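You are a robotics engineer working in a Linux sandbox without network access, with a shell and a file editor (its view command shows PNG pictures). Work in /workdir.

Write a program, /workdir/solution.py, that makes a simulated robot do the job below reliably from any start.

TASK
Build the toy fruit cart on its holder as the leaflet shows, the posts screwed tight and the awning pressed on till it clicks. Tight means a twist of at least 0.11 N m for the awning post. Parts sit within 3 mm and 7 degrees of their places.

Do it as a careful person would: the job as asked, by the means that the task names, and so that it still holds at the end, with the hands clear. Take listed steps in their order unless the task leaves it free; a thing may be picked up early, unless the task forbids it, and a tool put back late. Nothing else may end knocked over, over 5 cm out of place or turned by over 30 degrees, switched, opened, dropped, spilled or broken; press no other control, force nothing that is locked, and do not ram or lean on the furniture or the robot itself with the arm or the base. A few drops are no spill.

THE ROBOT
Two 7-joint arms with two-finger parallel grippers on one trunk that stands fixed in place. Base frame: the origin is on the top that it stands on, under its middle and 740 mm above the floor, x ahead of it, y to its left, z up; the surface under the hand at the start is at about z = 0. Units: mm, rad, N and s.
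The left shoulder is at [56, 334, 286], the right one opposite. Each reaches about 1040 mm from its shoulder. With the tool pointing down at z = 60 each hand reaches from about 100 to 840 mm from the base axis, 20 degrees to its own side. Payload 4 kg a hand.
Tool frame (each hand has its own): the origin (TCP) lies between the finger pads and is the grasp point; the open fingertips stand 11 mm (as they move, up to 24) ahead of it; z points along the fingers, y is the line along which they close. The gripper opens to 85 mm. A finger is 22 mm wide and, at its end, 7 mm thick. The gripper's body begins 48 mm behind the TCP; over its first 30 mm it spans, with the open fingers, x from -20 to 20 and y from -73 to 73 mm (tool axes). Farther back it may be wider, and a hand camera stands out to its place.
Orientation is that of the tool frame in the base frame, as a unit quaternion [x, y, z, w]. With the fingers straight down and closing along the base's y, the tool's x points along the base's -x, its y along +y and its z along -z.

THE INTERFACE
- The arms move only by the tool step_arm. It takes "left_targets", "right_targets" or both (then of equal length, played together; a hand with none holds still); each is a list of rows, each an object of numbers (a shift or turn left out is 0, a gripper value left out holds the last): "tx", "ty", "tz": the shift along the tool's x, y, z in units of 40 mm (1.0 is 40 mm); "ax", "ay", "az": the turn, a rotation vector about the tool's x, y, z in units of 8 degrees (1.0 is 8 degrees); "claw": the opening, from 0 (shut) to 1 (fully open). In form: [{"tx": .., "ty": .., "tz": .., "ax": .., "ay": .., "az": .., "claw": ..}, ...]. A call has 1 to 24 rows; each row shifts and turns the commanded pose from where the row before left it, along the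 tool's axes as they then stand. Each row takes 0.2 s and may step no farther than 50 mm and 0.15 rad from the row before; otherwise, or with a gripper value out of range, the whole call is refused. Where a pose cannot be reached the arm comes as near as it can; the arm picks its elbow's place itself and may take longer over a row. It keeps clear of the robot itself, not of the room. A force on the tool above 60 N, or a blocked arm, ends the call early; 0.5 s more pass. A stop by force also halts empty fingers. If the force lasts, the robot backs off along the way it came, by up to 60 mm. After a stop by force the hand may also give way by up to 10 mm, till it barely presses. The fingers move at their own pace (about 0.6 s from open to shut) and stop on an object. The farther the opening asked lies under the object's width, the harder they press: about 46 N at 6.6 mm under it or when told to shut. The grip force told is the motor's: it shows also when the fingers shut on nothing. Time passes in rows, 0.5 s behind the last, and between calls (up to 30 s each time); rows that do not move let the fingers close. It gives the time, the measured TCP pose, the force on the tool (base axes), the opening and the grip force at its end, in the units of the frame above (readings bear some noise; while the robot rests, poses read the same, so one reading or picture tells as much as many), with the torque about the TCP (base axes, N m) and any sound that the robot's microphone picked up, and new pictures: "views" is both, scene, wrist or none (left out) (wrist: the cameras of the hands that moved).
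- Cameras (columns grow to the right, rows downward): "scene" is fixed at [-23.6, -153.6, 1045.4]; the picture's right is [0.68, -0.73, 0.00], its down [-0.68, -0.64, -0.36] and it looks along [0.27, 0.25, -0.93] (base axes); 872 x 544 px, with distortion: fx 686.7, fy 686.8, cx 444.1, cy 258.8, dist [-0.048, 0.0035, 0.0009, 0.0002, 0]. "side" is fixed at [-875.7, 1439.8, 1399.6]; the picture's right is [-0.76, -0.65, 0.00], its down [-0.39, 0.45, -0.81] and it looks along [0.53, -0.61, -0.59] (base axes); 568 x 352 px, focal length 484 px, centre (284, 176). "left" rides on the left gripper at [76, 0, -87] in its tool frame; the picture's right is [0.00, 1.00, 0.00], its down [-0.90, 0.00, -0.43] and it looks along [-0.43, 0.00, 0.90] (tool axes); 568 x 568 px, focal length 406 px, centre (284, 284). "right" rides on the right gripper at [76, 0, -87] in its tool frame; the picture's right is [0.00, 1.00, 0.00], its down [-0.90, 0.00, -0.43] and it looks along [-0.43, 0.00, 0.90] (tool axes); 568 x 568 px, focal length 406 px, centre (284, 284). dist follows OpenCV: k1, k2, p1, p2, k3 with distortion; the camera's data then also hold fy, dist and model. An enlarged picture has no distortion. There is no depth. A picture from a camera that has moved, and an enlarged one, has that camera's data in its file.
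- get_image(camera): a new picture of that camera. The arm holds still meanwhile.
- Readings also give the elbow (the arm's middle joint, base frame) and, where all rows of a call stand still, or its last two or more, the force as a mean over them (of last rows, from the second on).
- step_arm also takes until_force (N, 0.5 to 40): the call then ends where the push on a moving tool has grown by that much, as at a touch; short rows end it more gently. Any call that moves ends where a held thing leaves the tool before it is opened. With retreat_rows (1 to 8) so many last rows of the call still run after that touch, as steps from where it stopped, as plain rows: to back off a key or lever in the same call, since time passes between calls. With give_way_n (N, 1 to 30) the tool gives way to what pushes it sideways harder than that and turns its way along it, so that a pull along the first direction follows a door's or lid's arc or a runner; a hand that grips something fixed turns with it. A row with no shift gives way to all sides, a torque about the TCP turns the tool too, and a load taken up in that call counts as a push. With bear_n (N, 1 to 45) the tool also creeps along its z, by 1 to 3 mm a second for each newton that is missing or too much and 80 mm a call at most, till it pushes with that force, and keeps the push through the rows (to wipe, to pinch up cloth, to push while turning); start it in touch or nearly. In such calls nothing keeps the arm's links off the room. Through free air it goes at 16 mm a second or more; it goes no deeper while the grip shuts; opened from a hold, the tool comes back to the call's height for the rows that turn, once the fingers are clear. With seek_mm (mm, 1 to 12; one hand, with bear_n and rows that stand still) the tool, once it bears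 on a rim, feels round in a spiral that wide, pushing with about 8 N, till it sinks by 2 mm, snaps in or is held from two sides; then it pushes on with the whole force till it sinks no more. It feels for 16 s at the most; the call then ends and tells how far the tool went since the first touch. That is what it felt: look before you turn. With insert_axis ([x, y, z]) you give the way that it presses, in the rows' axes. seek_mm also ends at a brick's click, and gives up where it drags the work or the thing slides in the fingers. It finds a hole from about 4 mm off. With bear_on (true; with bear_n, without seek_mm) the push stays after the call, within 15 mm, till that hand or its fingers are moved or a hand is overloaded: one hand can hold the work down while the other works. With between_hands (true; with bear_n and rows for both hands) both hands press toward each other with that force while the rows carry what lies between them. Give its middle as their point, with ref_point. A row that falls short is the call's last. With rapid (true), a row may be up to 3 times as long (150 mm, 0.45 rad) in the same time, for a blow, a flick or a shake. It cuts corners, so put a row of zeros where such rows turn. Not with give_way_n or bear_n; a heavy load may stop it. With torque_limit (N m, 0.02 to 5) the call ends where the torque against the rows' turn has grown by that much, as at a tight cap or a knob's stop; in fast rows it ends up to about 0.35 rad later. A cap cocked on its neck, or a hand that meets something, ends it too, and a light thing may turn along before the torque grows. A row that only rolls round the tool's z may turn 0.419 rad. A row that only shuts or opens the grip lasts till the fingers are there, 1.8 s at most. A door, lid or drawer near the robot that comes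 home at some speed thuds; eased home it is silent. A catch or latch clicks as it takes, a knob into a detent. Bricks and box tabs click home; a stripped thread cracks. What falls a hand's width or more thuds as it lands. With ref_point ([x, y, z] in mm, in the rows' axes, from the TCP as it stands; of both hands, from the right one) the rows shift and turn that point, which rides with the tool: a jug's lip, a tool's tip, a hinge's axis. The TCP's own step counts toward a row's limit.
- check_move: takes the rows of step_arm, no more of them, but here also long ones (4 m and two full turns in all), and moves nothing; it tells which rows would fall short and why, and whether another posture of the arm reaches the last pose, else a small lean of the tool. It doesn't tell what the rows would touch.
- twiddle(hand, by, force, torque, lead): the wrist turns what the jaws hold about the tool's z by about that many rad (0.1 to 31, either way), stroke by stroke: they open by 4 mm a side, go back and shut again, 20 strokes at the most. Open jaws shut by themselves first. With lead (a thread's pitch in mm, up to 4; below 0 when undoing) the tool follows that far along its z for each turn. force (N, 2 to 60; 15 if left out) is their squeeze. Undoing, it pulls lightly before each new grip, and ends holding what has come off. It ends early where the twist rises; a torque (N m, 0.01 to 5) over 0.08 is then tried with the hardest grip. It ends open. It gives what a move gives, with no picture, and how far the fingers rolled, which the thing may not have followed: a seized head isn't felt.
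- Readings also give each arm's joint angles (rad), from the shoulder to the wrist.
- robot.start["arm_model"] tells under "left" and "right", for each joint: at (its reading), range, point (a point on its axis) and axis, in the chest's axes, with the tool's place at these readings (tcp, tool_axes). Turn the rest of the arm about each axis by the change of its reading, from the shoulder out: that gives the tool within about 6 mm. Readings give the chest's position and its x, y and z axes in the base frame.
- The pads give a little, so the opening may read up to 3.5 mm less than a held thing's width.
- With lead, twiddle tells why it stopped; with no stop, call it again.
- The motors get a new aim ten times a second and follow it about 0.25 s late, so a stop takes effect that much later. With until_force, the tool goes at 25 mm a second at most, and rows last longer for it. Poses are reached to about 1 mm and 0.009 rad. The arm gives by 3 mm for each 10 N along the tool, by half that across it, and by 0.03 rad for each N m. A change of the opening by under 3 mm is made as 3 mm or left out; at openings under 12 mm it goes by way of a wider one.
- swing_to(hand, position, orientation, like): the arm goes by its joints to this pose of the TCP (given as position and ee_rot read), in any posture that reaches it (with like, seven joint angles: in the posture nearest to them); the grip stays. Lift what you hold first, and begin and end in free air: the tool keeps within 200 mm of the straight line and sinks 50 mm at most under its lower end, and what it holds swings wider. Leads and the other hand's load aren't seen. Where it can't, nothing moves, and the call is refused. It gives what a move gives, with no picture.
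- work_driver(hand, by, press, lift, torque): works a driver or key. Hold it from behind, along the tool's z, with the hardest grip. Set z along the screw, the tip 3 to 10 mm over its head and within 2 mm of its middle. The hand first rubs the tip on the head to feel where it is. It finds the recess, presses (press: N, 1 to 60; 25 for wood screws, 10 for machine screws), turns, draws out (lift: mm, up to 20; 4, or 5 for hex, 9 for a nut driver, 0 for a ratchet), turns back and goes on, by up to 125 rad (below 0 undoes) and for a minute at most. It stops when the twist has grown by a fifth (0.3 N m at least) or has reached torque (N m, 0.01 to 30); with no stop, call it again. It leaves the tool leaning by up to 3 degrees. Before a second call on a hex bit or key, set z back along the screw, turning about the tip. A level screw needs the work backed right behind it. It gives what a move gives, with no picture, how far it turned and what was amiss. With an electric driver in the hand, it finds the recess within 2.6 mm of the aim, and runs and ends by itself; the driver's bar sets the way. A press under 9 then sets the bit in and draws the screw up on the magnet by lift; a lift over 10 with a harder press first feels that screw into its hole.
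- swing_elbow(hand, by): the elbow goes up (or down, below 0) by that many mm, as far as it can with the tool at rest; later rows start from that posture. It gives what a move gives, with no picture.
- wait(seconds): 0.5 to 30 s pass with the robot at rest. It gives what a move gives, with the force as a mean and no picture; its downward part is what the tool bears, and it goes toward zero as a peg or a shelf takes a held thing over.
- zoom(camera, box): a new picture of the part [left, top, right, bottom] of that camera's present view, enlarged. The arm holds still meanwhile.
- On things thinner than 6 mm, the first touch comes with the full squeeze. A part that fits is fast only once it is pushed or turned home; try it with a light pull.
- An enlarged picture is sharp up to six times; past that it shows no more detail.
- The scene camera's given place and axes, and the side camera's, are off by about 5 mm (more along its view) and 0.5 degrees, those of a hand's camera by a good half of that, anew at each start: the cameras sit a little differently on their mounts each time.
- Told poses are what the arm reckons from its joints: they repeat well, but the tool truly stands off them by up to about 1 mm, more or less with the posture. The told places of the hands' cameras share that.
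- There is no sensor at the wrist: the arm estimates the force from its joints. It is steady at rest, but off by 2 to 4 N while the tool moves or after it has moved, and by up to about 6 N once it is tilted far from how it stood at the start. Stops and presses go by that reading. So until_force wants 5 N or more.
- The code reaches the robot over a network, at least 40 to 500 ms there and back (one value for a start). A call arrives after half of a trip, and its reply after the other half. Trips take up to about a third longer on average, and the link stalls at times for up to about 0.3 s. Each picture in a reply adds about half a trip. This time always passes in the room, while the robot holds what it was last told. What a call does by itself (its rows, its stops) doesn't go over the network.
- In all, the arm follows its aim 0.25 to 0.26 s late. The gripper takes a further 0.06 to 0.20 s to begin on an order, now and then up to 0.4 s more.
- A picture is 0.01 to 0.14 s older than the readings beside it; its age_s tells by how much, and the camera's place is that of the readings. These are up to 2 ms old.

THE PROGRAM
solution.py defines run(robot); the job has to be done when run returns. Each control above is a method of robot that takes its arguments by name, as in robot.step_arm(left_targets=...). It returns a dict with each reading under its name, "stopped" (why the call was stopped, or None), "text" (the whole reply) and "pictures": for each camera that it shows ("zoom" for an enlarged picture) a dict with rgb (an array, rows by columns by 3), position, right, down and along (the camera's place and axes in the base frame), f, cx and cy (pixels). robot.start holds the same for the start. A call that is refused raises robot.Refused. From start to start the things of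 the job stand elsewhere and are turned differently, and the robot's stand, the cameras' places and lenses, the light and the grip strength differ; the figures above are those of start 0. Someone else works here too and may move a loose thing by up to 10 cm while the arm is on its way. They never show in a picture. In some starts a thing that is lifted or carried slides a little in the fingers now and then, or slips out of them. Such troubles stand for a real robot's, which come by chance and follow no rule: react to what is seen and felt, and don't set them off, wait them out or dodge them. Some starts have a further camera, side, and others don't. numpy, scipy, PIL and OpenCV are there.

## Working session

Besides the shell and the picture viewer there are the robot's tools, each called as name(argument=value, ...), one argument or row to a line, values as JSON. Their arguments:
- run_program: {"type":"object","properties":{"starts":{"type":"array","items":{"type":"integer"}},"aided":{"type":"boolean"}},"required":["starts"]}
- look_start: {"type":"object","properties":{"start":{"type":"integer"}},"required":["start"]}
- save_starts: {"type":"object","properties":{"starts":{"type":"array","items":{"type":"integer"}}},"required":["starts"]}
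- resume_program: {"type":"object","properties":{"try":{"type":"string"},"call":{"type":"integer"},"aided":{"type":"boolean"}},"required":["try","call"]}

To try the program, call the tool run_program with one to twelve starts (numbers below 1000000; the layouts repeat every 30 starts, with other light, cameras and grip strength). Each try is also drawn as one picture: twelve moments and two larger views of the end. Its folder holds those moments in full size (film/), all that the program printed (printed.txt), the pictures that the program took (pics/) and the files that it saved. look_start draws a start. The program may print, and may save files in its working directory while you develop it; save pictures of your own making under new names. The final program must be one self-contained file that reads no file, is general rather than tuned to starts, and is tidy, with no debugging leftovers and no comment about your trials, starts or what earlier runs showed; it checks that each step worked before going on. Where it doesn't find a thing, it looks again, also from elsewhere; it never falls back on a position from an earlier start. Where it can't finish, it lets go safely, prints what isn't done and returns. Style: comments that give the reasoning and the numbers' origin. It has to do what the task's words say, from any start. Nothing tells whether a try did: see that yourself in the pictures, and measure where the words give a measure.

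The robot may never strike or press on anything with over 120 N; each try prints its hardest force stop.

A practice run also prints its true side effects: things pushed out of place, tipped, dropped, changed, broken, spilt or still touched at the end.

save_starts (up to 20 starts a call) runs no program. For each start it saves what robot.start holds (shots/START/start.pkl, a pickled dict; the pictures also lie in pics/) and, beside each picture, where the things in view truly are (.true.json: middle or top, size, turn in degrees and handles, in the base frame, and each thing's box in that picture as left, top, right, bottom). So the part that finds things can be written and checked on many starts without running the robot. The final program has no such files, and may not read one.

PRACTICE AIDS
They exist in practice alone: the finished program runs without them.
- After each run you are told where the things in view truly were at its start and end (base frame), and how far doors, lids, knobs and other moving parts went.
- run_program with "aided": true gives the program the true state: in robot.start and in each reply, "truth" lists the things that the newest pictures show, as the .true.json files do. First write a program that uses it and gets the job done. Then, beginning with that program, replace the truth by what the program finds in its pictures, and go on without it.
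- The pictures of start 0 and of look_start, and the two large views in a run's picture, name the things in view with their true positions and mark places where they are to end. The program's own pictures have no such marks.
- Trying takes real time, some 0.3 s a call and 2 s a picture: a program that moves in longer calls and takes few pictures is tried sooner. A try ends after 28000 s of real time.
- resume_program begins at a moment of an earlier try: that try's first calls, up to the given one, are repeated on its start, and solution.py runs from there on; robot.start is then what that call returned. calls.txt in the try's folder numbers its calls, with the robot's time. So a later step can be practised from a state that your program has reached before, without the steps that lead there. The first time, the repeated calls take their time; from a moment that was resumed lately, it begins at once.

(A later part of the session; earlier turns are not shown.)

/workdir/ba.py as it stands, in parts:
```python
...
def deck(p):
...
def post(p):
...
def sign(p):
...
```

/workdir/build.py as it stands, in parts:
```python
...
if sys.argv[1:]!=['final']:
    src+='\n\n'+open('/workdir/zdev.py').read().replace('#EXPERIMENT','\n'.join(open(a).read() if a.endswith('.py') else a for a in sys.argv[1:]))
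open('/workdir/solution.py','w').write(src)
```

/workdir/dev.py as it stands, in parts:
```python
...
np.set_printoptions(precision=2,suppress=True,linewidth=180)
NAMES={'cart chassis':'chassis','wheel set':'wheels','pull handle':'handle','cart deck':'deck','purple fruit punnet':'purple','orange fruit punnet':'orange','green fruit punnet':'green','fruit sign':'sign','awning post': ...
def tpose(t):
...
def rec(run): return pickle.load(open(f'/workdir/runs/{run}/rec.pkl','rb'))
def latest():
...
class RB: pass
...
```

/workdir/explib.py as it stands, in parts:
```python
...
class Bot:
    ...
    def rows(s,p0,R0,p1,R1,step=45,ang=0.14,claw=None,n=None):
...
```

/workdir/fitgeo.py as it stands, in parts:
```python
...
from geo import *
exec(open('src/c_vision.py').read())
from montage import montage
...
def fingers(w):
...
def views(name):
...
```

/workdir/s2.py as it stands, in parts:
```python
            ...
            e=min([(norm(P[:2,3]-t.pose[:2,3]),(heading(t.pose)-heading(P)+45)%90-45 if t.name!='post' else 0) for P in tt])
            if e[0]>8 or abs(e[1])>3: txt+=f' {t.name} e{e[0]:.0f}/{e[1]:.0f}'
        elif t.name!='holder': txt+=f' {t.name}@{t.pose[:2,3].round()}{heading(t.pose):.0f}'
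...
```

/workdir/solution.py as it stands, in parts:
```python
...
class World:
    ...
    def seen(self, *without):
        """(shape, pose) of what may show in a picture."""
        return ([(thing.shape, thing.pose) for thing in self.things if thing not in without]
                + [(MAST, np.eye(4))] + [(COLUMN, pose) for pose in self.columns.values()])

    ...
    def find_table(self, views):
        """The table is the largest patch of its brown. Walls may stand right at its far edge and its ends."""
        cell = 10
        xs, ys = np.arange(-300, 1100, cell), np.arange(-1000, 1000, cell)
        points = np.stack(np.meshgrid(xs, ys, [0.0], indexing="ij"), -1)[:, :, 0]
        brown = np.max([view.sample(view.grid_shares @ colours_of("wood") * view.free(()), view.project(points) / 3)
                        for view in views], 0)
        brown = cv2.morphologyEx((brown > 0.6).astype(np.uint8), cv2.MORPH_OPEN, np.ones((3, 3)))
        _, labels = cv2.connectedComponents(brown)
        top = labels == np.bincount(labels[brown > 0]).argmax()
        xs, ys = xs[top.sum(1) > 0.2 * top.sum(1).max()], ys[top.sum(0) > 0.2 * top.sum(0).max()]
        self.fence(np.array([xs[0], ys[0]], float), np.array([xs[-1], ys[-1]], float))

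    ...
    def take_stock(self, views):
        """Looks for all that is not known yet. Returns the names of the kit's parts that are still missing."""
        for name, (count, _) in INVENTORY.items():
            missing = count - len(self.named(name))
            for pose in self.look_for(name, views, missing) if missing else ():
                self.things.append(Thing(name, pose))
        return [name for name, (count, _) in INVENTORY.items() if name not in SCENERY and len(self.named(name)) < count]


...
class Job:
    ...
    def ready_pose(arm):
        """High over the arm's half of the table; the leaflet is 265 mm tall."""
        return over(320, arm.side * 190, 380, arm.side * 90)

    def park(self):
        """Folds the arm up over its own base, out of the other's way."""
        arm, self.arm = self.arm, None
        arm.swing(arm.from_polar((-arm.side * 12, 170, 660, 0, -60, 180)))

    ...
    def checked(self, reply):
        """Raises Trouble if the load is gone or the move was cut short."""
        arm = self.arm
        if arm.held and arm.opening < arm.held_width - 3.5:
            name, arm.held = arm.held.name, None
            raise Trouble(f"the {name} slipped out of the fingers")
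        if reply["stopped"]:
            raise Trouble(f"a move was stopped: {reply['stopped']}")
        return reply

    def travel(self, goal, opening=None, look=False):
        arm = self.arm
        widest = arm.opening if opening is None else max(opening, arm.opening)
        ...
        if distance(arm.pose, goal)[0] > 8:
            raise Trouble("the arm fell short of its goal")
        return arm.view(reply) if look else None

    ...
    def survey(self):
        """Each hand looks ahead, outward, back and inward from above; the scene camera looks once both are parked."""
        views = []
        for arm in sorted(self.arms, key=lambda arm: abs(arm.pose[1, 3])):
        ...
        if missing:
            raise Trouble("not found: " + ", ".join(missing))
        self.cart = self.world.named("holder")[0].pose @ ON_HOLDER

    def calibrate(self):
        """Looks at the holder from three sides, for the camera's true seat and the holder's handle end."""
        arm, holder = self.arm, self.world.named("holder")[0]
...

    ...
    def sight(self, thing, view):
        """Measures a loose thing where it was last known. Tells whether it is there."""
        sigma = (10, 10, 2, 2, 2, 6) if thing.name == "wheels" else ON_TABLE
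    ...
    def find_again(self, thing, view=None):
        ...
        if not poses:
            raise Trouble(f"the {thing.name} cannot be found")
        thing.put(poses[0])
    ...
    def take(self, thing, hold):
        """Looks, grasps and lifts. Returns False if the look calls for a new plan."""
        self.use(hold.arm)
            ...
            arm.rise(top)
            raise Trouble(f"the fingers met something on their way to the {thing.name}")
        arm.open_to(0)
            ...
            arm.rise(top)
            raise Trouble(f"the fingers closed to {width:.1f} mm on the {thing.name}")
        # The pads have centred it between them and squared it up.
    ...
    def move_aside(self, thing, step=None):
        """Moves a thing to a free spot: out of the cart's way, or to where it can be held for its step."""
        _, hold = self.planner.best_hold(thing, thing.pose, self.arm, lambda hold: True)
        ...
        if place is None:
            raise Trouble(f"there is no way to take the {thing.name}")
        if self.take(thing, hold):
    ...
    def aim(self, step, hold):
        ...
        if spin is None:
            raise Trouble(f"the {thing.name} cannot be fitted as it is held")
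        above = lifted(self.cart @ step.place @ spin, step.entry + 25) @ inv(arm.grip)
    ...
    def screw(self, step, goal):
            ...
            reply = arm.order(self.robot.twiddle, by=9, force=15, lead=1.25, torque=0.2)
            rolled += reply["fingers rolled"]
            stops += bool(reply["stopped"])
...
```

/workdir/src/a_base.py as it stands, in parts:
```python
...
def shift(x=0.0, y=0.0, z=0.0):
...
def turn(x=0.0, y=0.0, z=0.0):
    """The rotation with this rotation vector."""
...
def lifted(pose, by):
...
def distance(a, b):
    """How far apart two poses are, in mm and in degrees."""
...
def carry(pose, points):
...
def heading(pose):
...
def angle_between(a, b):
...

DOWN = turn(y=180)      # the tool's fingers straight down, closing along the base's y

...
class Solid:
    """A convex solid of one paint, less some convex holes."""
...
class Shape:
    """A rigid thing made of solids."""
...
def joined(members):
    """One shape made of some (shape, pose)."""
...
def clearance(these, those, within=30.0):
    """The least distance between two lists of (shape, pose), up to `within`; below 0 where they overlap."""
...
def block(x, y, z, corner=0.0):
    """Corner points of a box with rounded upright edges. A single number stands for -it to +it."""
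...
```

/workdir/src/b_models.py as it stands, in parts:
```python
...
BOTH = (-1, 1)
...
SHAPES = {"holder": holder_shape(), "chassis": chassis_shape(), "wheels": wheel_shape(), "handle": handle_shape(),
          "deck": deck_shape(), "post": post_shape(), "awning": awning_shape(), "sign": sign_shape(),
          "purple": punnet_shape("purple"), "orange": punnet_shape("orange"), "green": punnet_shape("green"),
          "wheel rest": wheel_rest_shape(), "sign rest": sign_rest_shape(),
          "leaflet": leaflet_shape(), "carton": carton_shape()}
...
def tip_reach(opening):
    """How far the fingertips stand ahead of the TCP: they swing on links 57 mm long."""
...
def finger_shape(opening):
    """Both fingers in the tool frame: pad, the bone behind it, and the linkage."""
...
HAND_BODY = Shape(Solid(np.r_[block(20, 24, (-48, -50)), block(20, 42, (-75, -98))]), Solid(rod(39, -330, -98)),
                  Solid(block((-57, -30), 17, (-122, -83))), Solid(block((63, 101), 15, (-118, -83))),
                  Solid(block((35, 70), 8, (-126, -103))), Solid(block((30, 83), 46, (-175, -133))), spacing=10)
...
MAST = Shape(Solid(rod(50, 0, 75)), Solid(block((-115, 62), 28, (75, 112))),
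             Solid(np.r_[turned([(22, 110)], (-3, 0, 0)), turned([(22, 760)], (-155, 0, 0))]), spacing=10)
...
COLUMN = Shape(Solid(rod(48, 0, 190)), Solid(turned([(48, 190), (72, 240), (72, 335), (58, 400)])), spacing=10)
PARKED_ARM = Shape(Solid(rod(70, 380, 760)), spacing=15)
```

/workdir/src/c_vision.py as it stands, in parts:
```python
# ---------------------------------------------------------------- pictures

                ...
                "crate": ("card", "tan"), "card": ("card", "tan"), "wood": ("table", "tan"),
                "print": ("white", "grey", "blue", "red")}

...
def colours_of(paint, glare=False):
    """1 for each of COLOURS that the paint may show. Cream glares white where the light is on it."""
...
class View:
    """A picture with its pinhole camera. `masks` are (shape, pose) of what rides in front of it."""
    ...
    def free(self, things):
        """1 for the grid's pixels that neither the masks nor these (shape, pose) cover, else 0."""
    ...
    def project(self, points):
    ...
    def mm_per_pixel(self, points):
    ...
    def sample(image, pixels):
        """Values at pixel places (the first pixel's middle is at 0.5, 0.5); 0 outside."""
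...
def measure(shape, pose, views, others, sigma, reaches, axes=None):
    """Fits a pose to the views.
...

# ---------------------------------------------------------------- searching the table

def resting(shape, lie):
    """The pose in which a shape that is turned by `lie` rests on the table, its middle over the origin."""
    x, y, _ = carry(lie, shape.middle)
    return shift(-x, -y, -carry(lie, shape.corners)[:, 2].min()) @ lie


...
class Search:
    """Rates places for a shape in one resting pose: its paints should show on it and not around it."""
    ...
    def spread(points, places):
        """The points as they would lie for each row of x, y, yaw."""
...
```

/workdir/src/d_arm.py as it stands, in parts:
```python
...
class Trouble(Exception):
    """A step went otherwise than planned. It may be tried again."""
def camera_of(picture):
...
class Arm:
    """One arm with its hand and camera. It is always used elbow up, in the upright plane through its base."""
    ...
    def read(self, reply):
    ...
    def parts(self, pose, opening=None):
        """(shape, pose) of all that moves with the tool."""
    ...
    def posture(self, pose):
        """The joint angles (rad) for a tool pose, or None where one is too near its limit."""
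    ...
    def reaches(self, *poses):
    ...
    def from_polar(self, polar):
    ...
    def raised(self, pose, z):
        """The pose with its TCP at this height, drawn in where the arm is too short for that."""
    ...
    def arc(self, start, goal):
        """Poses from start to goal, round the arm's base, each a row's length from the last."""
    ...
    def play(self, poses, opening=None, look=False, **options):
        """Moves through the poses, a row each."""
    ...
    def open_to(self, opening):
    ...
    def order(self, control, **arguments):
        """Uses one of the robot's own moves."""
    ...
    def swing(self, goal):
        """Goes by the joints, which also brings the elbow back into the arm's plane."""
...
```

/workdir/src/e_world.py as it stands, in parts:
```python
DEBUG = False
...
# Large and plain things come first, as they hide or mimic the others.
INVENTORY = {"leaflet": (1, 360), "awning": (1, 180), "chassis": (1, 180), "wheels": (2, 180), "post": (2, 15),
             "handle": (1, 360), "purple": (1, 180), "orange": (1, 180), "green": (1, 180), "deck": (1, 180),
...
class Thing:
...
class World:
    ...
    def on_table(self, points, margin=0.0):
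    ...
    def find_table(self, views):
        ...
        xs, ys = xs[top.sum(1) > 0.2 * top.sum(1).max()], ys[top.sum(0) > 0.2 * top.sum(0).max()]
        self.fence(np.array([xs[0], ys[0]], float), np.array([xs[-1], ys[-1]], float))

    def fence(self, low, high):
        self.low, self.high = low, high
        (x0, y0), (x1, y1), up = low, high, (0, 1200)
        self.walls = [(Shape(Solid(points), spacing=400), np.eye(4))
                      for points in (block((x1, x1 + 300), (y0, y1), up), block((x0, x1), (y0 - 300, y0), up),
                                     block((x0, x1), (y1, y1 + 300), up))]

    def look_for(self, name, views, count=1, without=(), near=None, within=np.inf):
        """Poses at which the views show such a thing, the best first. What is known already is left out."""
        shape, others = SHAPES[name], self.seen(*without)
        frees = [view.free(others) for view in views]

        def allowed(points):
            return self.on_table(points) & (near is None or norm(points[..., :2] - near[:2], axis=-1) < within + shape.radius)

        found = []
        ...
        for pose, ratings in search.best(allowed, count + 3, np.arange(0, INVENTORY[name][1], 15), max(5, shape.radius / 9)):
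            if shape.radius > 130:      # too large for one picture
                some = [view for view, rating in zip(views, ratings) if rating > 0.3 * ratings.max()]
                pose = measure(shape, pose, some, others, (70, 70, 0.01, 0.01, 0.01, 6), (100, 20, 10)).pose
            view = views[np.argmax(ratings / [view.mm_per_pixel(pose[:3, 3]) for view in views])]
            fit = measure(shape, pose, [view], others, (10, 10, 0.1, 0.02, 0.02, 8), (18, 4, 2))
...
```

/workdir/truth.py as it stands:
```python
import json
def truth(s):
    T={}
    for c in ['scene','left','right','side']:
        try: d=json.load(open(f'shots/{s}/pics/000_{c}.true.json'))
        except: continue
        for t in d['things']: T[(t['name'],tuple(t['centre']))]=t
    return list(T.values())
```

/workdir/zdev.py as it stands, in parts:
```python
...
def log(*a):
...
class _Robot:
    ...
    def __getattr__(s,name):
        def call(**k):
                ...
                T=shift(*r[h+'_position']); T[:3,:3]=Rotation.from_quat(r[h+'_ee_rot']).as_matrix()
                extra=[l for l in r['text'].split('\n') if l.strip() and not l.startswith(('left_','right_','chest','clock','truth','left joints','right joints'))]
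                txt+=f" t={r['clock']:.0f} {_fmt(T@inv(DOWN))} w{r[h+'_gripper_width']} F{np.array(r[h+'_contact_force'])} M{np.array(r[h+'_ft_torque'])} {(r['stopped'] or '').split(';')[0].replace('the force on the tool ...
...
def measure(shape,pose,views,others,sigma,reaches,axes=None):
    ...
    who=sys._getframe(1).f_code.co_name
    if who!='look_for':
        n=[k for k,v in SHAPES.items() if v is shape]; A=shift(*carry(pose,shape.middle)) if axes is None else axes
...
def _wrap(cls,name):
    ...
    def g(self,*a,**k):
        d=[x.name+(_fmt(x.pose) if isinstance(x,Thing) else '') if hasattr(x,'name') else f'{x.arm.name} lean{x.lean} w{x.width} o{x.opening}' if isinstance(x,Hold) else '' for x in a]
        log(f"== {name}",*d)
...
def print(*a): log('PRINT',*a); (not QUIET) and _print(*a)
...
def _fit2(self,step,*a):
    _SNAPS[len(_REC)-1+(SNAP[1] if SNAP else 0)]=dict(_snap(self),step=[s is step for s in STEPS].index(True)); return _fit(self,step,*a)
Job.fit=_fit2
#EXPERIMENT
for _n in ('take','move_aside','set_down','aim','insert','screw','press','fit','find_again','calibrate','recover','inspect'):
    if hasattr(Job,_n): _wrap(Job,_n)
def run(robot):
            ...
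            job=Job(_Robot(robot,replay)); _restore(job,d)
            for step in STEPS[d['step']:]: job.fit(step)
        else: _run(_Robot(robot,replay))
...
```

View /workdir/v/a.png

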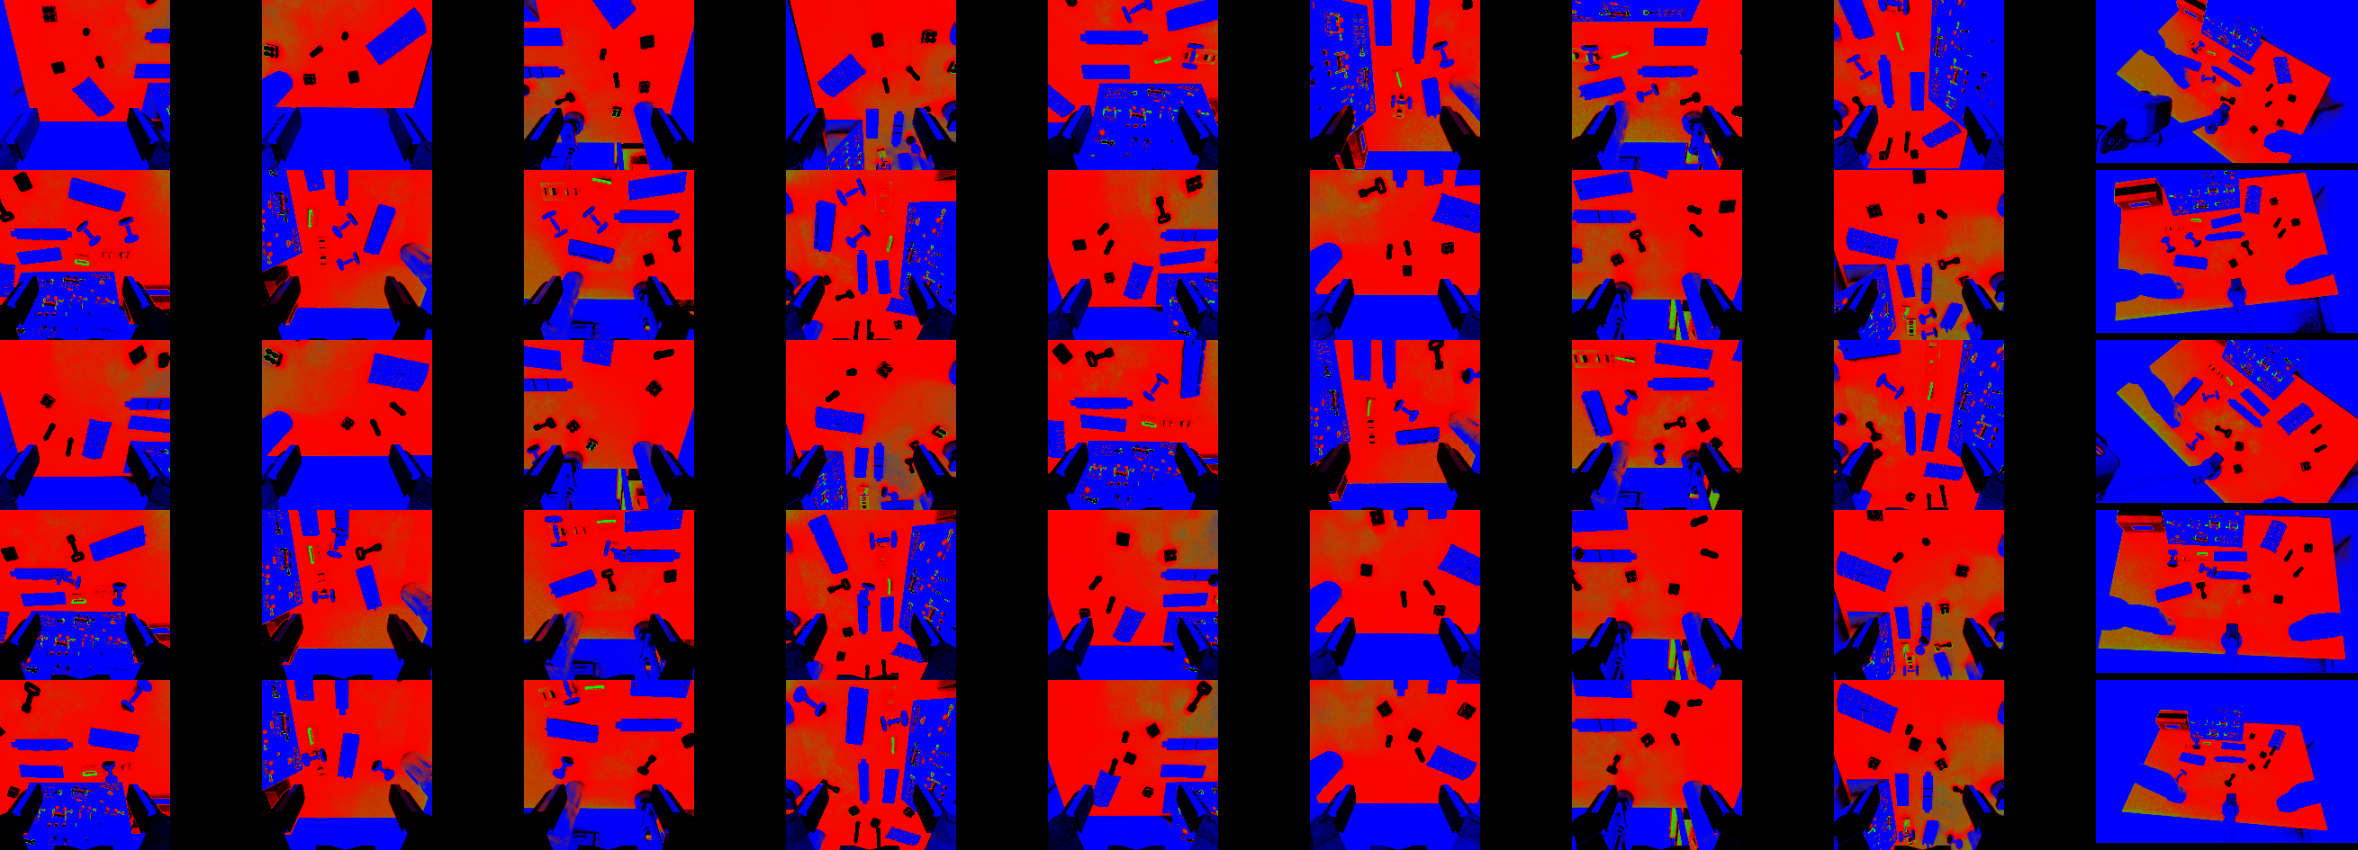

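```bash
cd /workdir && python3 - <<'E'
p='src/c_vision.py'; s=open(p).read()
s=s.replace('''"print": ("white", "grey", "blue", "red")}''','''"print": ("white", "grey")}''')
open(p,'w').write(s)
p='src/e_world.py'; s=open(p).read()
s=s.replace('''INVENTORY = {"leaflet": (1, 360), "awning"''','''INVENTORY = {"awning"''')
s=s.replace('''        self.fence(np.array([xs[0], ys[0]], float), np.array([xs[-1], ys[-1]], float))
''','''        self.fence(np.array([xs[0], ys[0]], float), np.array([xs[-1], ys[-1]], float))
        self.find_leaflet(views, points, brown)

    def find_leaflet(self, views, points, brown):
        """The leaflet is as pale as the walls, but it is a notch in the table's brown, which fringes its foot."""
        probes = np.array(list(product(range(-255, 256, 30), range(-141, 0, 30), [0])))
        under = (np.abs(probes[:, 0]) < 210) & (probes[:, 1] > -96)
        spots = points[self.on_table(points, 60) & (brown == 0)][:, :2]
        places = np.vstack([np.c_[spots, np.full(len(spots), yaw)] for yaw in range(0, 360, 5)])
        cells = (Search.spread(probes, places)[..., :2] - points[0, 0, :2]) / (points[1, 0, 0] - points[0, 0, 0]) + 0.5
        wood = np.vstack([View.sample(brown.astype(np.float32), rows[..., ::-1]) for rows in np.array_split(cells, 50)])
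        worth = wood[:, ~under].mean(1) - 2 * wood[:, under].mean(1)
        x, y, yaw = places[worth.argmax()]
        DEBUG and print("    leaflet", x, y, yaw, worth.max(), len(places))
        fit = measure(SHAPES["leaflet"], shift(x, y) @ turn(z=yaw), views[:-1], (), (20, 20, 0.01, 0.01, 0.01, 3), (35, 12, 8))
        self.things.append(Thing("leaflet", fit.pose))
''')
s=s.replace('''            if shape.radius > 130:      # too large for one picture
                some = [view for view, rating in zip(views, ratings) if rating > 0.3 * ratings.max()]
                pose = measure(shape, pose, some, others, (70, 70, 0.01, 0.01, 0.01, 6), (100, 20, 10)).pose
''','')
open(p,'w').write(s)
E
sed -i 's/e\[0\]>8 or abs(e\[1\])>3/e[0]>8 or abs(e[1])>3 or t.name=="leaflet"/' s2.py; D=1 python3 s2.py | grep "leaflet\|missing\|carton"
```

```text
    leaflet 620.0 220.0 270.0 0.96428573 110592
0 [ -50. -510.] [740. 700.] absent ['carton'] missing []  leaflet e1/-0 orange e8/-0 green e10/0 11s
    leaflet 630.0 130.0 270.0 0.9791667 101664
    carton [653. 516.  -0.] 92 [-0.03  0.07  0.    0.01  0.    0.    0.   -0.    0.62] 0.74
    carton [646. 485.   0.] 85 [-0.03  0.1   0.   -0.02  0.    0.    0.   -0.    0.51] 0.12
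    carton [599. 480.   0.] 134 [-0.03  0.05  0.   -0.01  0.    0.    0.   -0.01  0.49] 0.1
    carton [607. 431.   0.] 108 [-0.07  0.14  0.   -0.04  0.    0.    0.   -0.01  0.32] 0.01
2 [ -50. -560.] [740. 650.] absent [] missing []  leaflet e5/0 carton@[653. 516.]92 10s
    leaflet 630.0 170.0 270.0 0.96298367 103032
    carton [605. 524.   0.] 100 [-0.03  0.01  0.    0.05  0.    0.    0.   -0.    0.41] 0.07
    carton [609. 473.  -0.] 92 [-0.02  0.06  0.    0.03  0.    0.    0.   -0.01  0.35] 0.06
    carton [637. 519.   0.] 136 [-0.01  0.02  0.   -0.04  0.    0.    0.   -0.    0.43] 0.22
    carton [608. 472.   0.] 98 [-0.1   0.06  0.    0.02  0.    0.    0.   -0.01  0.31] 0.02
4 [ -60. -560.] [740. 660.] absent ['carton'] missing []  leaflet e2/0 10s
    leaflet 620.0 70.0 270.0 0.9285714 104976
    carton [645. 423.  -0.] 92 [ 0.26  0.15  0.    0.13  0.    0.    0.   -0.01  0.53] 0.94
    carton [613. 341.   0.] 72 [ 0.28  0.13  0.    0.15  0.    0.    0.   -0.03  0.33] 0.0
    carton [645. 393.  -0.] 92 [ 0.25  0.11  0.    0.07  0.    0.    0.   -0.    0.45] 0.56
    carton [598. 398.   0.] 131 [ 0.23  0.14 -0.    0.07  0.    0.    0.   -0.01  0.39] 0.11
6 [ -60. -660.] [740. 560.] absent [] missing []  leaflet e1/-0 carton@[645. 423.]92 10s
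    leaflet 620.0 160.0 270.0 1.0 109368
    carton [642. 373.   0.] 169 [ 0.    0.    0.   -0.01 -0.01  0.12  0.    0.03  0.1 ] 0.0
    carton [644. 425.   0.] 0 [ 0.    0.    0.   -0.01 -0.02  0.14  0.   -0.02 -0.11] 0.0
    carton [658. 490.   0.] 71 [ 0.    0.    0.   -0.   -0.05  0.09  0.    0.03 -0.32] 0.0
7 [ -60. -560.] [730. 650.] absent ['carton'] missing []  leaflet e3/-1 purple e5/4 green e9/0 11s
    leaflet 630.0 170.0 270.0 0.94401044 105912
    carton [637. 466.   0.] 86 [ 0.    0.    0.   -0.01 -0.01  0.07  0.    0.02  0.27] 0.18
    carton [599. 540.   0.] 85 [ 0.    0.    0.   -0.   -0.03  0.05 -0.    0.    0.26] 0.02
    carton [644. 516.   0.] 92 [ 0.    0.    0.   -0.   -0.01  0.03  0.    0.03  0.23] 0.92
    carton [623. 363.   0.] 115 [ 0.    0.    0.   -0.01 -0.    0.12  0.    0.04  0.16] 0.0
9 [ -70. -560.] [720. 650.] absent [] missing []  leaflet e3/-0 10s
    leaflet 630.0 160.0 275.0 0.84922284 101880
    carton [624. 515.   0.] 94 [-0.01  0.03  0.    0.04  0.    0.    0.   -0.    0.56] 0.16
    carton [625. 464.   0.] 83 [-0.02  0.09  0.    0.01  0.    0.    0.   -0.01  0.48] 0.16
    carton [596. 521.   0.] 105 [-0.03  0.01  0.    0.05  0.    0.    0.   -0.    0.51] 0.09
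    carton [609. 441.   0.] 76 [-0.02  0.07 -0.   -0.02  0.    0.    0.   -0.02  0.44] 0.08
11 [ -60. -550.] [720. 650.] absent ['carton'] missing []  leaflet e2/-0 10s
    leaflet 530.0 300.0 275.0 0.8110962 113616
    carton [519. 584.  -0.] 97 [ 0.    0.    0.   -0.    0.02  0.08  0.    0.    0.34] 0.07
    carton [556. 676.   0.] 92 [0.   0.   0.   0.   0.01 0.11 0.   0.   0.32] 0.51
    carton [512. 659.   0.] 124 [ 0.    0.    0.    0.    0.01 -0.09  0.    0.    0.41] 0.08
    carton [533. 553.   0.] 79 [ 0.    0.    0.   -0.    0.03  0.12  0.    0.    0.26] 0.08
27 [-150. -460.] [640. 780.] absent ['carton', 'wheel rest'] missing []  leaflet e1/-0 10s
```

```bash
cd /workdir && cp -r src /tmp/src_before && python3 - <<'E'
p='src/c_vision.py'; s=open(p).read()
s=s.replace('''# ---------------------------------------------------------------- searching the table
''','''def lettering(view, pose):
    """How much fine white print shows on the holder's plate at -x, where it should say "< HANDLE"."""
    plate = np.stack(np.meshgrid(np.arange(-95, -42, 0.5), np.arange(-19, 19, 0.5), [4.0]), -1)[:, :, 0]
    pale = view.sample(view.rgb, view.project(carry(pose, plate))).min(-1)
    return cv2.morphologyEx(pale, cv2.MORPH_TOPHAT, np.ones((9, 9))).mean()


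# ---------------------------------------------------------------- searching the table
''')
s+='''

def tumbled(shape, views, others, near):
    """Fits for a thing that lies any way up, on anything, within 150 mm of `near`; the best first.

    Seen from several sides, its colours mark out a lump in space. Of all turns, those are kept
    with which the shape stays within that lump, and the edges decide between them."""
    paints = {solid.paint for solid in shape.solids} - {"steel"}
    alike = [(other, pose) for other, pose in others if paints & {solid.paint for solid in other.solids}]
    maps = []
    for view in views:
        shown = view.grid_shares @ np.max([colours_of(paint, True) for paint in paints], 0) * view.free(alike)
        maps.append(cv2.GaussianBlur(shown - (1 - shown) * view.free(others), (0, 0), 0.8))

    def rate(points):
        return np.mean([view.sample(image, view.project(points) / 3) for view, image in zip(views, maps)], 0)

    cells = np.array(list(product(np.arange(-150, 151, 4), np.arange(-150, 151, 4), np.arange(2, 190, 4))))
    cells = cells.reshape(76, -1, 3) + (near[0], near[1], 0)
    lump = cells[rate(cells) > 0.6]
    if len(lump) < 10:
        return []
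    tree, random = cKDTree(lump), np.random.default_rng(0)
    heart = lump[tree.query_ball_point(lump, 20, return_length=True).argmax()]
    middle = lump[tree.query_ball_point(heart, 1.5 * shape.radius)].mean(0)
    skin = random.permutation(0.94 * (shape.skin - shape.middle))[:120]

    # Many guesses climb side by side, by ever smaller random steps; the worse half drops out each time.
    turns, places = Rotation.random(4000, random_state=0).as_matrix(), np.tile(middle, (4000, 1))
    for count, size in ((120, 1), (60, 0.7), (30, 0.5), (20, 0.35), (12, 0.25), (8, 0.15), (5, 0.1)):
        best = np.argsort(-rate(skin @ turns.transpose(0, 2, 1) + places[:, None]).mean(1))[:count]
        nudges = Rotation.from_rotvec(random.normal(0, 0.2 * size, (count * 60, 3))).as_matrix()
        turns = nudges.reshape(count, 60, 3, 3) @ turns[best, None]
        places = places[best, None] + random.normal(0, size * (3 + shape.radius / 10), (count, 60, 3))
        best = rate((skin @ turns.swapaxes(2, 3) + places[:, :, None]).reshape(count * 60, -1, 3)).mean(1)
        best = np.arange(count), best.reshape(count, 60).argmax(1)
        turns, places = turns[best], places[best]
    fits = []
    for rotation, place in zip(turns[:2], places):
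        pose = shift(*place)
        pose[:3, :3] = rotation
        for flip in (turn(), turn(x=180), turn(y=180), turn(z=180), turn(z=90)):
            fits.append(measure(shape, pose @ flip @ shift(*-shape.middle), views, others, (5, 5, 5, 8, 8, 8), (4, 4, 3, 2, 1)))
    return sorted(fits, key=lambda fit: -fit.score)
'''
open(p,'w').write(s)
E
cat > src/e_world.py <<'E'
# ---------------------------------------------------------------- what is where

# The things to find, in the order of the search: how many there are, and after how many degrees each looks the same.
# Large and plain things come first, as they hide or mimic the others.
INVENTORY = {"awning": (1, 180), "chassis": (1, 180), "wheels": (2, 180), "post": (2, 15), "handle": (1, 360),
             "purple": (1, 180), "orange": (1, 180), "green": (1, 180), "deck": (1, 180), "holder": (1, 180),
             "sign": (1, 180), "carton": (1, 180), "wheel rest": (1, 180), "sign rest": (1, 180)}
SCENERY = ("carton", "sign rest", "wheel rest")

# Turns about the upright after which a thing looks nearly the same, but would not fit.
NEAR_TWINS = {"chassis": 180, "purple": 90, "orange": 90, "green": 90}


def standing(name):
    """The pose of a thing that stands the right way up at the origin; the sign stands in its rest."""
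    return lifted(resting(SHAPES[name]), 4 * (name == "sign"))


class Thing:
    def __init__(self, name, pose):
        self.name, self.shape, self.pose = name, SHAPES[name], pose
        self.step = None        # the number of the leaflet's step, once it is fitted
        self.lost = False       # it is not where `pose` says, though probably near
        self.failures = []      # the holds that came to nothing where it now lies

    @property
    def middle(self):
        return carry(self.pose, self.shape.middle)

    @property
    def top(self):
        return carry(self.pose, self.shape.corners)[:, 2].max()

    @property
    def on_cart(self):
        return self.step is not None

    def put(self, pose):
        """Round things look the same when rolled. Their frames are kept so that one of their grips lies level."""
        if self.name == "wheels":
            up = inv(pose)[:3, :3] @ ((0, 0, 1) if abs(pose[2, 1]) < 0.9 else (-1, 0, 0))
            pose = pose @ turn(y=math.degrees(math.atan2(up[0], up[2])))
        if self.name == "post" and tilt(pose) > 3:
            pose = pose @ turn(z=math.degrees(math.atan2(pose[2, 1], pose[2, 0])))
        self.pose, self.lost = pose, False


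class World:
    def __init__(self, arms):
        self.things, self.walls = [], []
        self.low, self.high = np.array([-100.0, -750.0]), np.array([800.0, 750.0])      # the table's corners
        self.columns = {arm: shift(*arm.shoulder[:2]) for arm in arms}

    def named(self, name):
        return [thing for thing in self.things if thing.name == name]

    def seen(self, *without):
        """(shape, pose) of what may show in a picture."""
        return ([(thing.shape, thing.pose) for thing in self.things if thing not in without and not thing.lost]
                + [(MAST, np.eye(4))] + [(COLUMN, pose) for pose in self.columns.values()])

    def obstacles(self, arm, *without):
        parked = [(PARKED_ARM, pose) for other, pose in self.columns.items() if other is not arm]
        return self.seen(arm.held, *without) + parked + self.walls

    def on_table(self, points, margin=0.0):
        return np.all((points[..., :2] > self.low + margin) & (points[..., :2] < self.high - margin), axis=-1)

    def find_table(self, views):
        """The table is the largest patch of its brown. Walls may stand right at its far edge and its ends."""
        xs, ys = np.arange(-300, 1100, 10), np.arange(-1000, 1000, 10)
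        points = np.stack(np.meshgrid(xs, ys, [0.0], indexing="ij"), -1)[:, :, 0]
        brown = np.max([view.sample(view.grid_shares @ colours_of("wood") * view.free(()), view.project(points) / 3)
                        for view in views], 0)
        brown = cv2.morphologyEx((brown > 0.6).astype(np.uint8), cv2.MORPH_OPEN, np.ones((3, 3)))
        _, labels = cv2.connectedComponents(brown)
        top = labels == np.bincount(labels[brown > 0]).argmax()
        xs, ys = xs[top.sum(1) > 0.2 * top.sum(1).max()], ys[top.sum(0) > 0.2 * top.sum(0).max()]
        self.fence(np.array([xs[0], ys[0]], float), np.array([xs[-1], ys[-1]], float))
        self.find_leaflet(views, points, brown)

    def fence(self, low, high):
        self.low, self.high = low, high
        (x0, y0), (x1, y1), up = low, high, (0, 1200)
        self.walls = [(Shape(Solid(points), spacing=400), np.eye(4))
                      for points in (block((x1, x1 + 300), (y0, y1), up), block((x0, x1), (y0 - 300, y0), up),
                                     block((x0, x1), (y1, y1 + 300), up))]

    def find_leaflet(self, views, points, brown):
        """The leaflet is as pale as the walls. But it is a notch in the table's brown, which fringes its foot."""
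        probes = np.array(list(product(range(-255, 256, 30), range(-141, 0, 30), [0])))
        under = (np.abs(probes[:, 0]) < 210) & (probes[:, 1] > -96)
        spots, options = points[self.on_table(points, 60) & (brown == 0)], []
        for yaw in range(0, 360, 5):
            cells = (spots[:, None] + carry(turn(z=yaw), probes) - points[0, 0]) / 10 + 0.5
            wood = View.sample(brown.astype(np.float32), cells[..., 1::-1])
            worth = wood[:, ~under].mean(1) - 2 * wood[:, under].mean(1)
            options.append((worth.max(), shift(*spots[worth.argmax()]) @ turn(z=yaw)))
        pose = max(options, key=lambda option: option[0])[1]
        fit = measure(SHAPES["leaflet"], pose, views, (), (20, 20, 0.01, 0.01, 0.01, 3), (35, 12, 8))
        self.things.append(Thing("leaflet", fit.pose))

    def look_for(self, name, views, count=1, without=(), near=None):
        """Poses at which the views show such a thing standing, the best first. What is known already is left out."""
        shape, others = SHAPES[name], self.seen(*without)
        slack = max(10, shape.radius / 6)

        def allowed(points):
            return self.on_table(points) & (near is None or norm(points[..., :2] - near[:2], axis=-1) < 150 + shape.radius)

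        found = []
        search = Search(shape, standing(name), views, [view.free(others) for view in views])
        for pose, ratings in search.best(allowed, count + 3, np.arange(0, INVENTORY[name][1], 15), max(5, shape.radius / 9)):
            view = views[np.argmax(ratings / [view.mm_per_pixel(pose[:3, 3]) for view in views])]
            fit = measure(shape, pose, [view], others, (slack, slack, 0.1, 0.02, 0.02, 8), (1.8 * slack, 4, 2))
            found.append((np.sort(ratings)[-2:].mean() + fit.share, fit.pose))
        poses = []
        for worth, pose in sorted(found, key=lambda entry: -entry[0]):
            if worth > 0.8 and all(norm((pose - other)[:2, 3]) > 20 for other in poses):
                poses.append(pose)
        return poses[:count]

    def take_stock(self, views):
        """Looks for all that is not known yet. Returns the names of the kit's parts that are still missing."""
        for name, (count, _) in INVENTORY.items():
            missing = count - len(self.named(name))
            for pose in self.look_for(name, views, missing) if missing else ():
                self.things.append(Thing(name, pose))
        return [name for name, (count, _) in INVENTORY.items() if name not in SCENERY and len(self.named(name)) < count]
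E
python3 - <<'E'
p='/workdir/src/c_vision.py'; s=open(p).read()
s=s.replace('''def resting(shape, lie):
    """The pose in which a shape that is turned by `lie` rests on the table, its middle over the origin."""
    x, y, _ = carry(lie, shape.middle)
    return shift(-x, -y, -carry(lie, shape.corners)[:, 2].min()) @ lie
''','''def resting(shape):
    """The pose in which a shape rests on the table, its middle over the origin."""
    return shift(-shape.middle[0], -shape.middle[1], -shape.corners[:, 2].min())
''')
open(p,'w').write(s)
p='/workdir/src/a_base.py'; s=open(p).read()
s=s.replace('''DOWN = turn(y=180) ''','''def tilt(pose):
    return angle_between(pose[:3, 2], (0, 0, 1))


DOWN = turn(y=180) ''')
open(p,'w').write(s)
E
cat > src/f_plan.py <<'E'
# ---------------------------------------------------------------- the leaflet's steps

class Step(NamedTuple):
    name: str
    place: np.ndarray   # in the cart's frame, which is that of the chassis
    entry: float        # how far above its place the part first meets the cart
    guides: tuple       # the parts that it goes into, and is aimed by
    aside: float        # how far to the side the part has to be held for these to show


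ON_HOLDER = shift(z=16)
STEPS = [Step("chassis", np.eye(4), 10, ("holder",), 65),
         Step("wheels", shift(-50, 0, 14), 10, ("chassis",), 0),
         Step("wheels", shift(50, 0, 14), 10, ("chassis",), 0),
         Step("handle", shift(-80, 0, 4.5), 36.5, ("chassis",), 35),
         Step("deck", shift(z=21), 20, ("chassis",), 70),
         Step("post", shift(-80, 0, 26), 15, ("chassis", "deck"), 35),
         Step("post", shift(80, 0, 26), 15, ("chassis", "deck"), 35),
         Step("purple", shift(-44, 0, 26), 5, ("deck",), 55),
         Step("orange", shift(0, 0, 26), 5, ("deck",), 55),
         Step("green", shift(44, 0, 26), 5, ("deck",), 55),
         Step("awning", shift(z=111), 10, ("post",), 90),
         Step("sign", shift(z=132), 14, ("awning",), 30)]

# Turns about the upright that leave a part as it is, where these are not 0 and 180 degrees.
SYMMETRY = {"chassis": (0,), "handle": (0,), "post": range(0, 360, 30)}

# The room that the finished cart takes up, down to the table.
CART_ZONE = Shape(Solid(block((-75, 75), 41, (-15, 60))), Solid(block((-158, 122), 29, (-15, 60))))


@lru_cache(maxsize=None)
def guide_shape(names):
    """These parts of the cart as one shape in the cart's frame."""
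    members = [(SHAPES[step.name], step.place) for step in STEPS if step.name in names]
    return joined(members or [(SHAPES["holder"], inv(ON_HOLDER))])


# ---------------------------------------------------------------- ways to hold the parts

class Grip(NamedTuple):
    point: tuple        # midway between the fingertips, in the part's frame
    yaw: float          # at 0 the fingers close along the part's y
    width: float
    cost: float = 0.0


def punnet_grips():
    """The fingertips stay above the wheels that flank the deck. The other two sides serve only to move it."""
    return [Grip((0, 0, 12.5), 0, 44), Grip((0, 0, 10), 90, 40, 10)]


# A wheel set is best held by one wheel, as its rest flanks the sleeve. A sign that lies flat is held by its ends.
GRIPS = {"chassis": [Grip((x, 0, 7), 0, 58, abs(x)) for x in (0, -12, 12, -30, 30)],
         "wheels": [Grip((0, s * 36, 9.5), 0, 10.2) for s in BOTH] + [Grip((0, 0, -6.5), 90, 12, 10)]
         + [Grip((0, s * 36, -9), 90, 50, 30) for s in BOTH],
         "handle": [Grip((x, 0, 3), 0, 11, abs(x + 35)) for x in (-35, -27)] + [Grip((-64, 0, 3), 0, 44, 25)],
         "deck": [Grip((x, 0, 1.2), 0, 58, abs(x)) for x in (0, -10, 10, -25, 25, -45, 45)],
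         "post": [Grip((0, 0, 72), yaw, 16) for yaw in range(0, 180, 30)],
         "purple": punnet_grips(), "orange": punnet_grips(), "green": punnet_grips(),
         "awning": [Grip((0, 0, 23), 0, 19.8)],
         "sign": [Grip((0, 0, 23), 0, 5), Grip((0, 0, 15), 90, 58, 30)]}

UPRIGHT_ONLY = ("post", "awning")       # these are turned or pressed along the tool's own axis
RELEASE = 4.0                           # mm that the fingers open to let go: the cart leaves little room


class Hold(NamedTuple):
    """One way to take a thing."""
    arm: Arm
    grip: Grip
    flip: float         # 0 or 180: on which side the camera is
    lean: float         # about the fingers' closing line
    opening: float

    def tool(self, pose):
        """The tool's pose for a thing at this pose.

        A leaning pad (22 wide) is raised so that its corner goes no lower on the thing, nor into the table."""
        tips = (pose @ lifted(shift(*self.grip.point), 11 * abs(math.sin(math.radians(self.lean))))
                @ turn(z=self.grip.yaw + self.flip) @ DOWN @ turn(y=self.lean))
        lowest = tips[2, 3] - 11 * abs(tips[2, 0]) - (self.grip.width / 2 + 7) * abs(tips[2, 1])
        return lifted(tips, max(0.0, 0.8 - lowest)) @ shift(z=-tip_reach(self.grip.width))

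    def look_height(self, thing, pose):
        """How far above the grasp the fingertips are 25 mm over the thing."""
        tips = carry(self.tool(pose), (0, 0, tip_reach(self.grip.width)))[2]
        return carry(pose, thing.shape.corners)[:, 2].max() + 25 - tips


class Planner:
    """Chooses holds and paths that keep the hand clear of all that the world knows of."""

    def __init__(self, world, arms):
        self.world, self.arms = world, arms

    def room(self, arm, tool, opening, obstacles, heights):
        """The hand's least clearance at these heights above the tool's pose."""
        least = 12.0
        for height in heights:
            pose = lifted(tool, height)
            if not arm.reaches(pose) or carry(pose, HAND_BODY.corners)[:, 2].min() < 10:
                return -np.inf
            least = clearance([(finger_shape(round(opening)), pose), (HAND_BODY, pose)], obstacles, least)
            if least < 0:
                break
        return least

    def holds(self, thing, pose, busy):
        """All holds in reach with their costs, the cheapest first: upright, and by the arm that is out already."""
        options = []
        for arm, grip, flip, lean in product(self.arms, GRIPS[thing.name], (0, 180), range(-64, 65, 8)):
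            hold = Hold(arm, grip, flip, lean, 0)
            tool = hold.tool(pose)
            slant = tilt(tool @ DOWN)
            angles = arm.posture(tool) if slant < 51 and abs(tool[2, 1]) < 0.5 else None
            if angles is not None:
                cost = grip.cost + 0.6 * (abs(lean) + slant) + 40 * max(0.0, 1.0 - angles[3]) + 8 * (arm is not busy)
                cost += 10 * sum((old.grip == grip) + (old[:3] == hold[:3]) for old in thing.failures)
                options += [(cost + extra, hold._replace(opening=max(grip.width + spare, 14)))
                            for spare, extra in ((14, 0), (8, 8))]
        return sorted(options, key=lambda option: option[0])

    def room_to_take(self, thing, pose, hold):
        tool, top = hold.tool(pose), hold.look_height(thing, pose)
        own = self.room(hold.arm, tool, hold.opening, [(thing.shape, pose)], (0, top / 4))
        if own < 0:
            return own
        return self.room(hold.arm, tool, hold.opening, self.world.obstacles(hold.arm, thing), (0, top / 2, top))

    def goal_for(self, thing, hold, grip, step, cart):
        """The turn of the part on its place with which it can be fitted as it sits in the tool, or None."""
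        if tilt(grip @ DOWN) > 12 and thing.name in UPRIGHT_ONLY:
            return None
        obstacles, best = self.world.obstacles(hold.arm, thing), (np.inf, None)
        for yaw in SYMMETRY.get(thing.name, (0, 180)):
            pose = cart @ step.place @ turn(z=yaw) @ inv(grip)
            # The camera looks towards the tool's -x: the middle of the cart should lie that way.
            cost = (inv(pose) @ cart)[0, 3] + 0.05 * abs(hold.arm.polar(pose)[5] - 180)
            heights = 0, step.entry, step.entry + 45
            if cost < best[0] and self.room(hold.arm, pose, hold.grip.width + RELEASE, obstacles, heights) > -1:
                best = cost, turn(z=yaw)
        return best[1]

    def best_hold(self, thing, pose, busy, suits):
        """The cheapest hold with room for the fingers for which suits(hold, grip) is true, with its cost."""
        best = np.inf, None
        for cost, hold in self.holds(thing, pose, busy):
            if cost >= best[0]:
                break
            room = self.room_to_take(thing, pose, hold)
            cost += 5 * max(0.0, 7 - room)
            if room > 1 and cost < best[0] and suits(hold, inv(hold.tool(pose)) @ pose):
                best = cost, hold
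        return best

    def route(self, arm, goal, opening):
        """A way to the goal that goes up, round the arm's base and down with room to spare."""
        obstacles = self.world.obstacles(arm)

        def room(pose):
            return clearance(arm.parts(pose, opening), obstacles, 20)

        def lowest(pose):
            return min(carry(at, shape.corners)[:, 2].min() for shape, at in arm.parts(pose, opening))

        def porch(pose):
            """A pose near this one with free air above it: the mast and the arms' bases overhang the table."""
            need = min(5, room(pose) - 2)
            for reach, bearing in [(0, 0)] + list(product((20, 45, 80), range(0, 360, 45))):
                out = shift(*carry(turn(z=bearing), (reach, 0, 0.4 * reach))) @ pose
                if (arm.reaches(out) and all(room(arm.raised(out, z)) > 12 for z in np.arange(out[2, 3] + 30, 400, 40))
                        and all(room(step) > need for step in arm.arc(pose, out))):
                    return out
            return pose

        def cruise(start, end):
            # A load goes as low as it can, where a slip does least harm. An empty hand goes over the height of a post.
            floor = 0 if distance(start, end)[0] < 100 else 40 if arm.held else 130
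            least = max(pose[2, 3] + floor - lowest(pose) for pose in (start, end))
            usual = least if arm.held and floor else max(least, start[2, 3], end[2, 3])
            levels = sorted(np.r_[np.arange(usual, least, -30), np.arange(usual, 440, 15)], key=lambda z: abs(z - usual))
            ends = room(start) - 2, room(end) - 2
            for margin, z in product((15, 6), levels):
                corners = [start, arm.raised(start, z), arm.raised(end, z), end]
                legs = [arm.arc(a, b) for a, b in zip(corners, corners[1:])]
                needs = min(margin, ends[0]), margin, min(margin, ends[1])
                if (arm.reaches(*legs[1]) and room(corners[1]) > margin
                        and all(room(pose) > need for leg, need in zip(legs, needs) for pose in leg)):
                    return corners
            return None

        corners = cruise(arm.aim, goal) or cruise(porch(arm.aim), porch(goal))
        if not corners:
            raise Trouble("no clear way for the hand")
        # The arm lags behind its aim; a row at rest keeps it from cutting the corner.
        corners = [arm.aim, *corners, goal]
        return [pose for a, b in zip(corners, corners[1:]) if max(distance(a, b)) > 0.5
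                for pose in arm.arc(a, b) + [b]] or [goal]
E
cat > src/g_job.py <<'E'
# ---------------------------------------------------------------- the job

# How far off a pose may be, as three shifts and three turns.
ON_TABLE = (10, 10, 0.7, 0.7, 0.7, 6)
JUST_SEEN = (2, 2, 1, 1.5, 1.5, 2)
IN_HAND = (4, 0.5, 4, 0.7, 5, 0.7)      # the pads fix a part along their closing line, but it can slide between them
ON_HOLDER_PINS = (4, 4, 0.7, 0.4, 0.8, 2)
ON_CART = (3, 3, 2, 2, 2, 3)

# Where a part that met a rim is tried next, in mm from its aim, along and across the cart.
PECKS = [(0, 0), (0, 0.6), (0, -0.6), (0.7, 0), (-0.7, 0), (0.6, 1.1), (-0.6, -1.1), (-0.6, 1.1), (0.6, -1.1)]


def over(x, y, z, yaw):
    return shift(x, y, z) @ turn(z=yaw) @ DOWN


class Job:
    def __init__(self, robot):
        self.robot = robot
        self.arms = [Arm(robot, "left"), Arm(robot, "right")]
        self.world = World(self.arms)
        self.planner = Planner(self.world, self.arms)
        self.arm = None         # the arm at work; the other one is parked
        self.cart = None        # the cart's frame, as the hand at work last saw it

    # -- getting about

    @staticmethod
    def ready_pose(arm):
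        """High over the arm's half of the table; the leaflet is 265 mm tall."""
        return over(320, arm.side * 190, 380, arm.side * 90)

    def park(self):
        """Folds the arm up over its own base, out of the other's way."""
        self.travel(over(320, self.arm.side * 190, 380, self.arm.side * 135))
        self.arm.swing(self.arm.from_polar((-self.arm.side * 12, 170, 660, 0, -60, 180)))
        self.arm = None

    def use(self, arm):
        if arm is not self.arm:
            if self.arm:
                self.park()
            arm.swing(self.ready_pose(arm))
            self.arm = arm

    def checked(self, reply):
        """Raises Trouble if the load is gone or the move was cut short."""
        self.check_load(reply)
        if reply["stopped"]:
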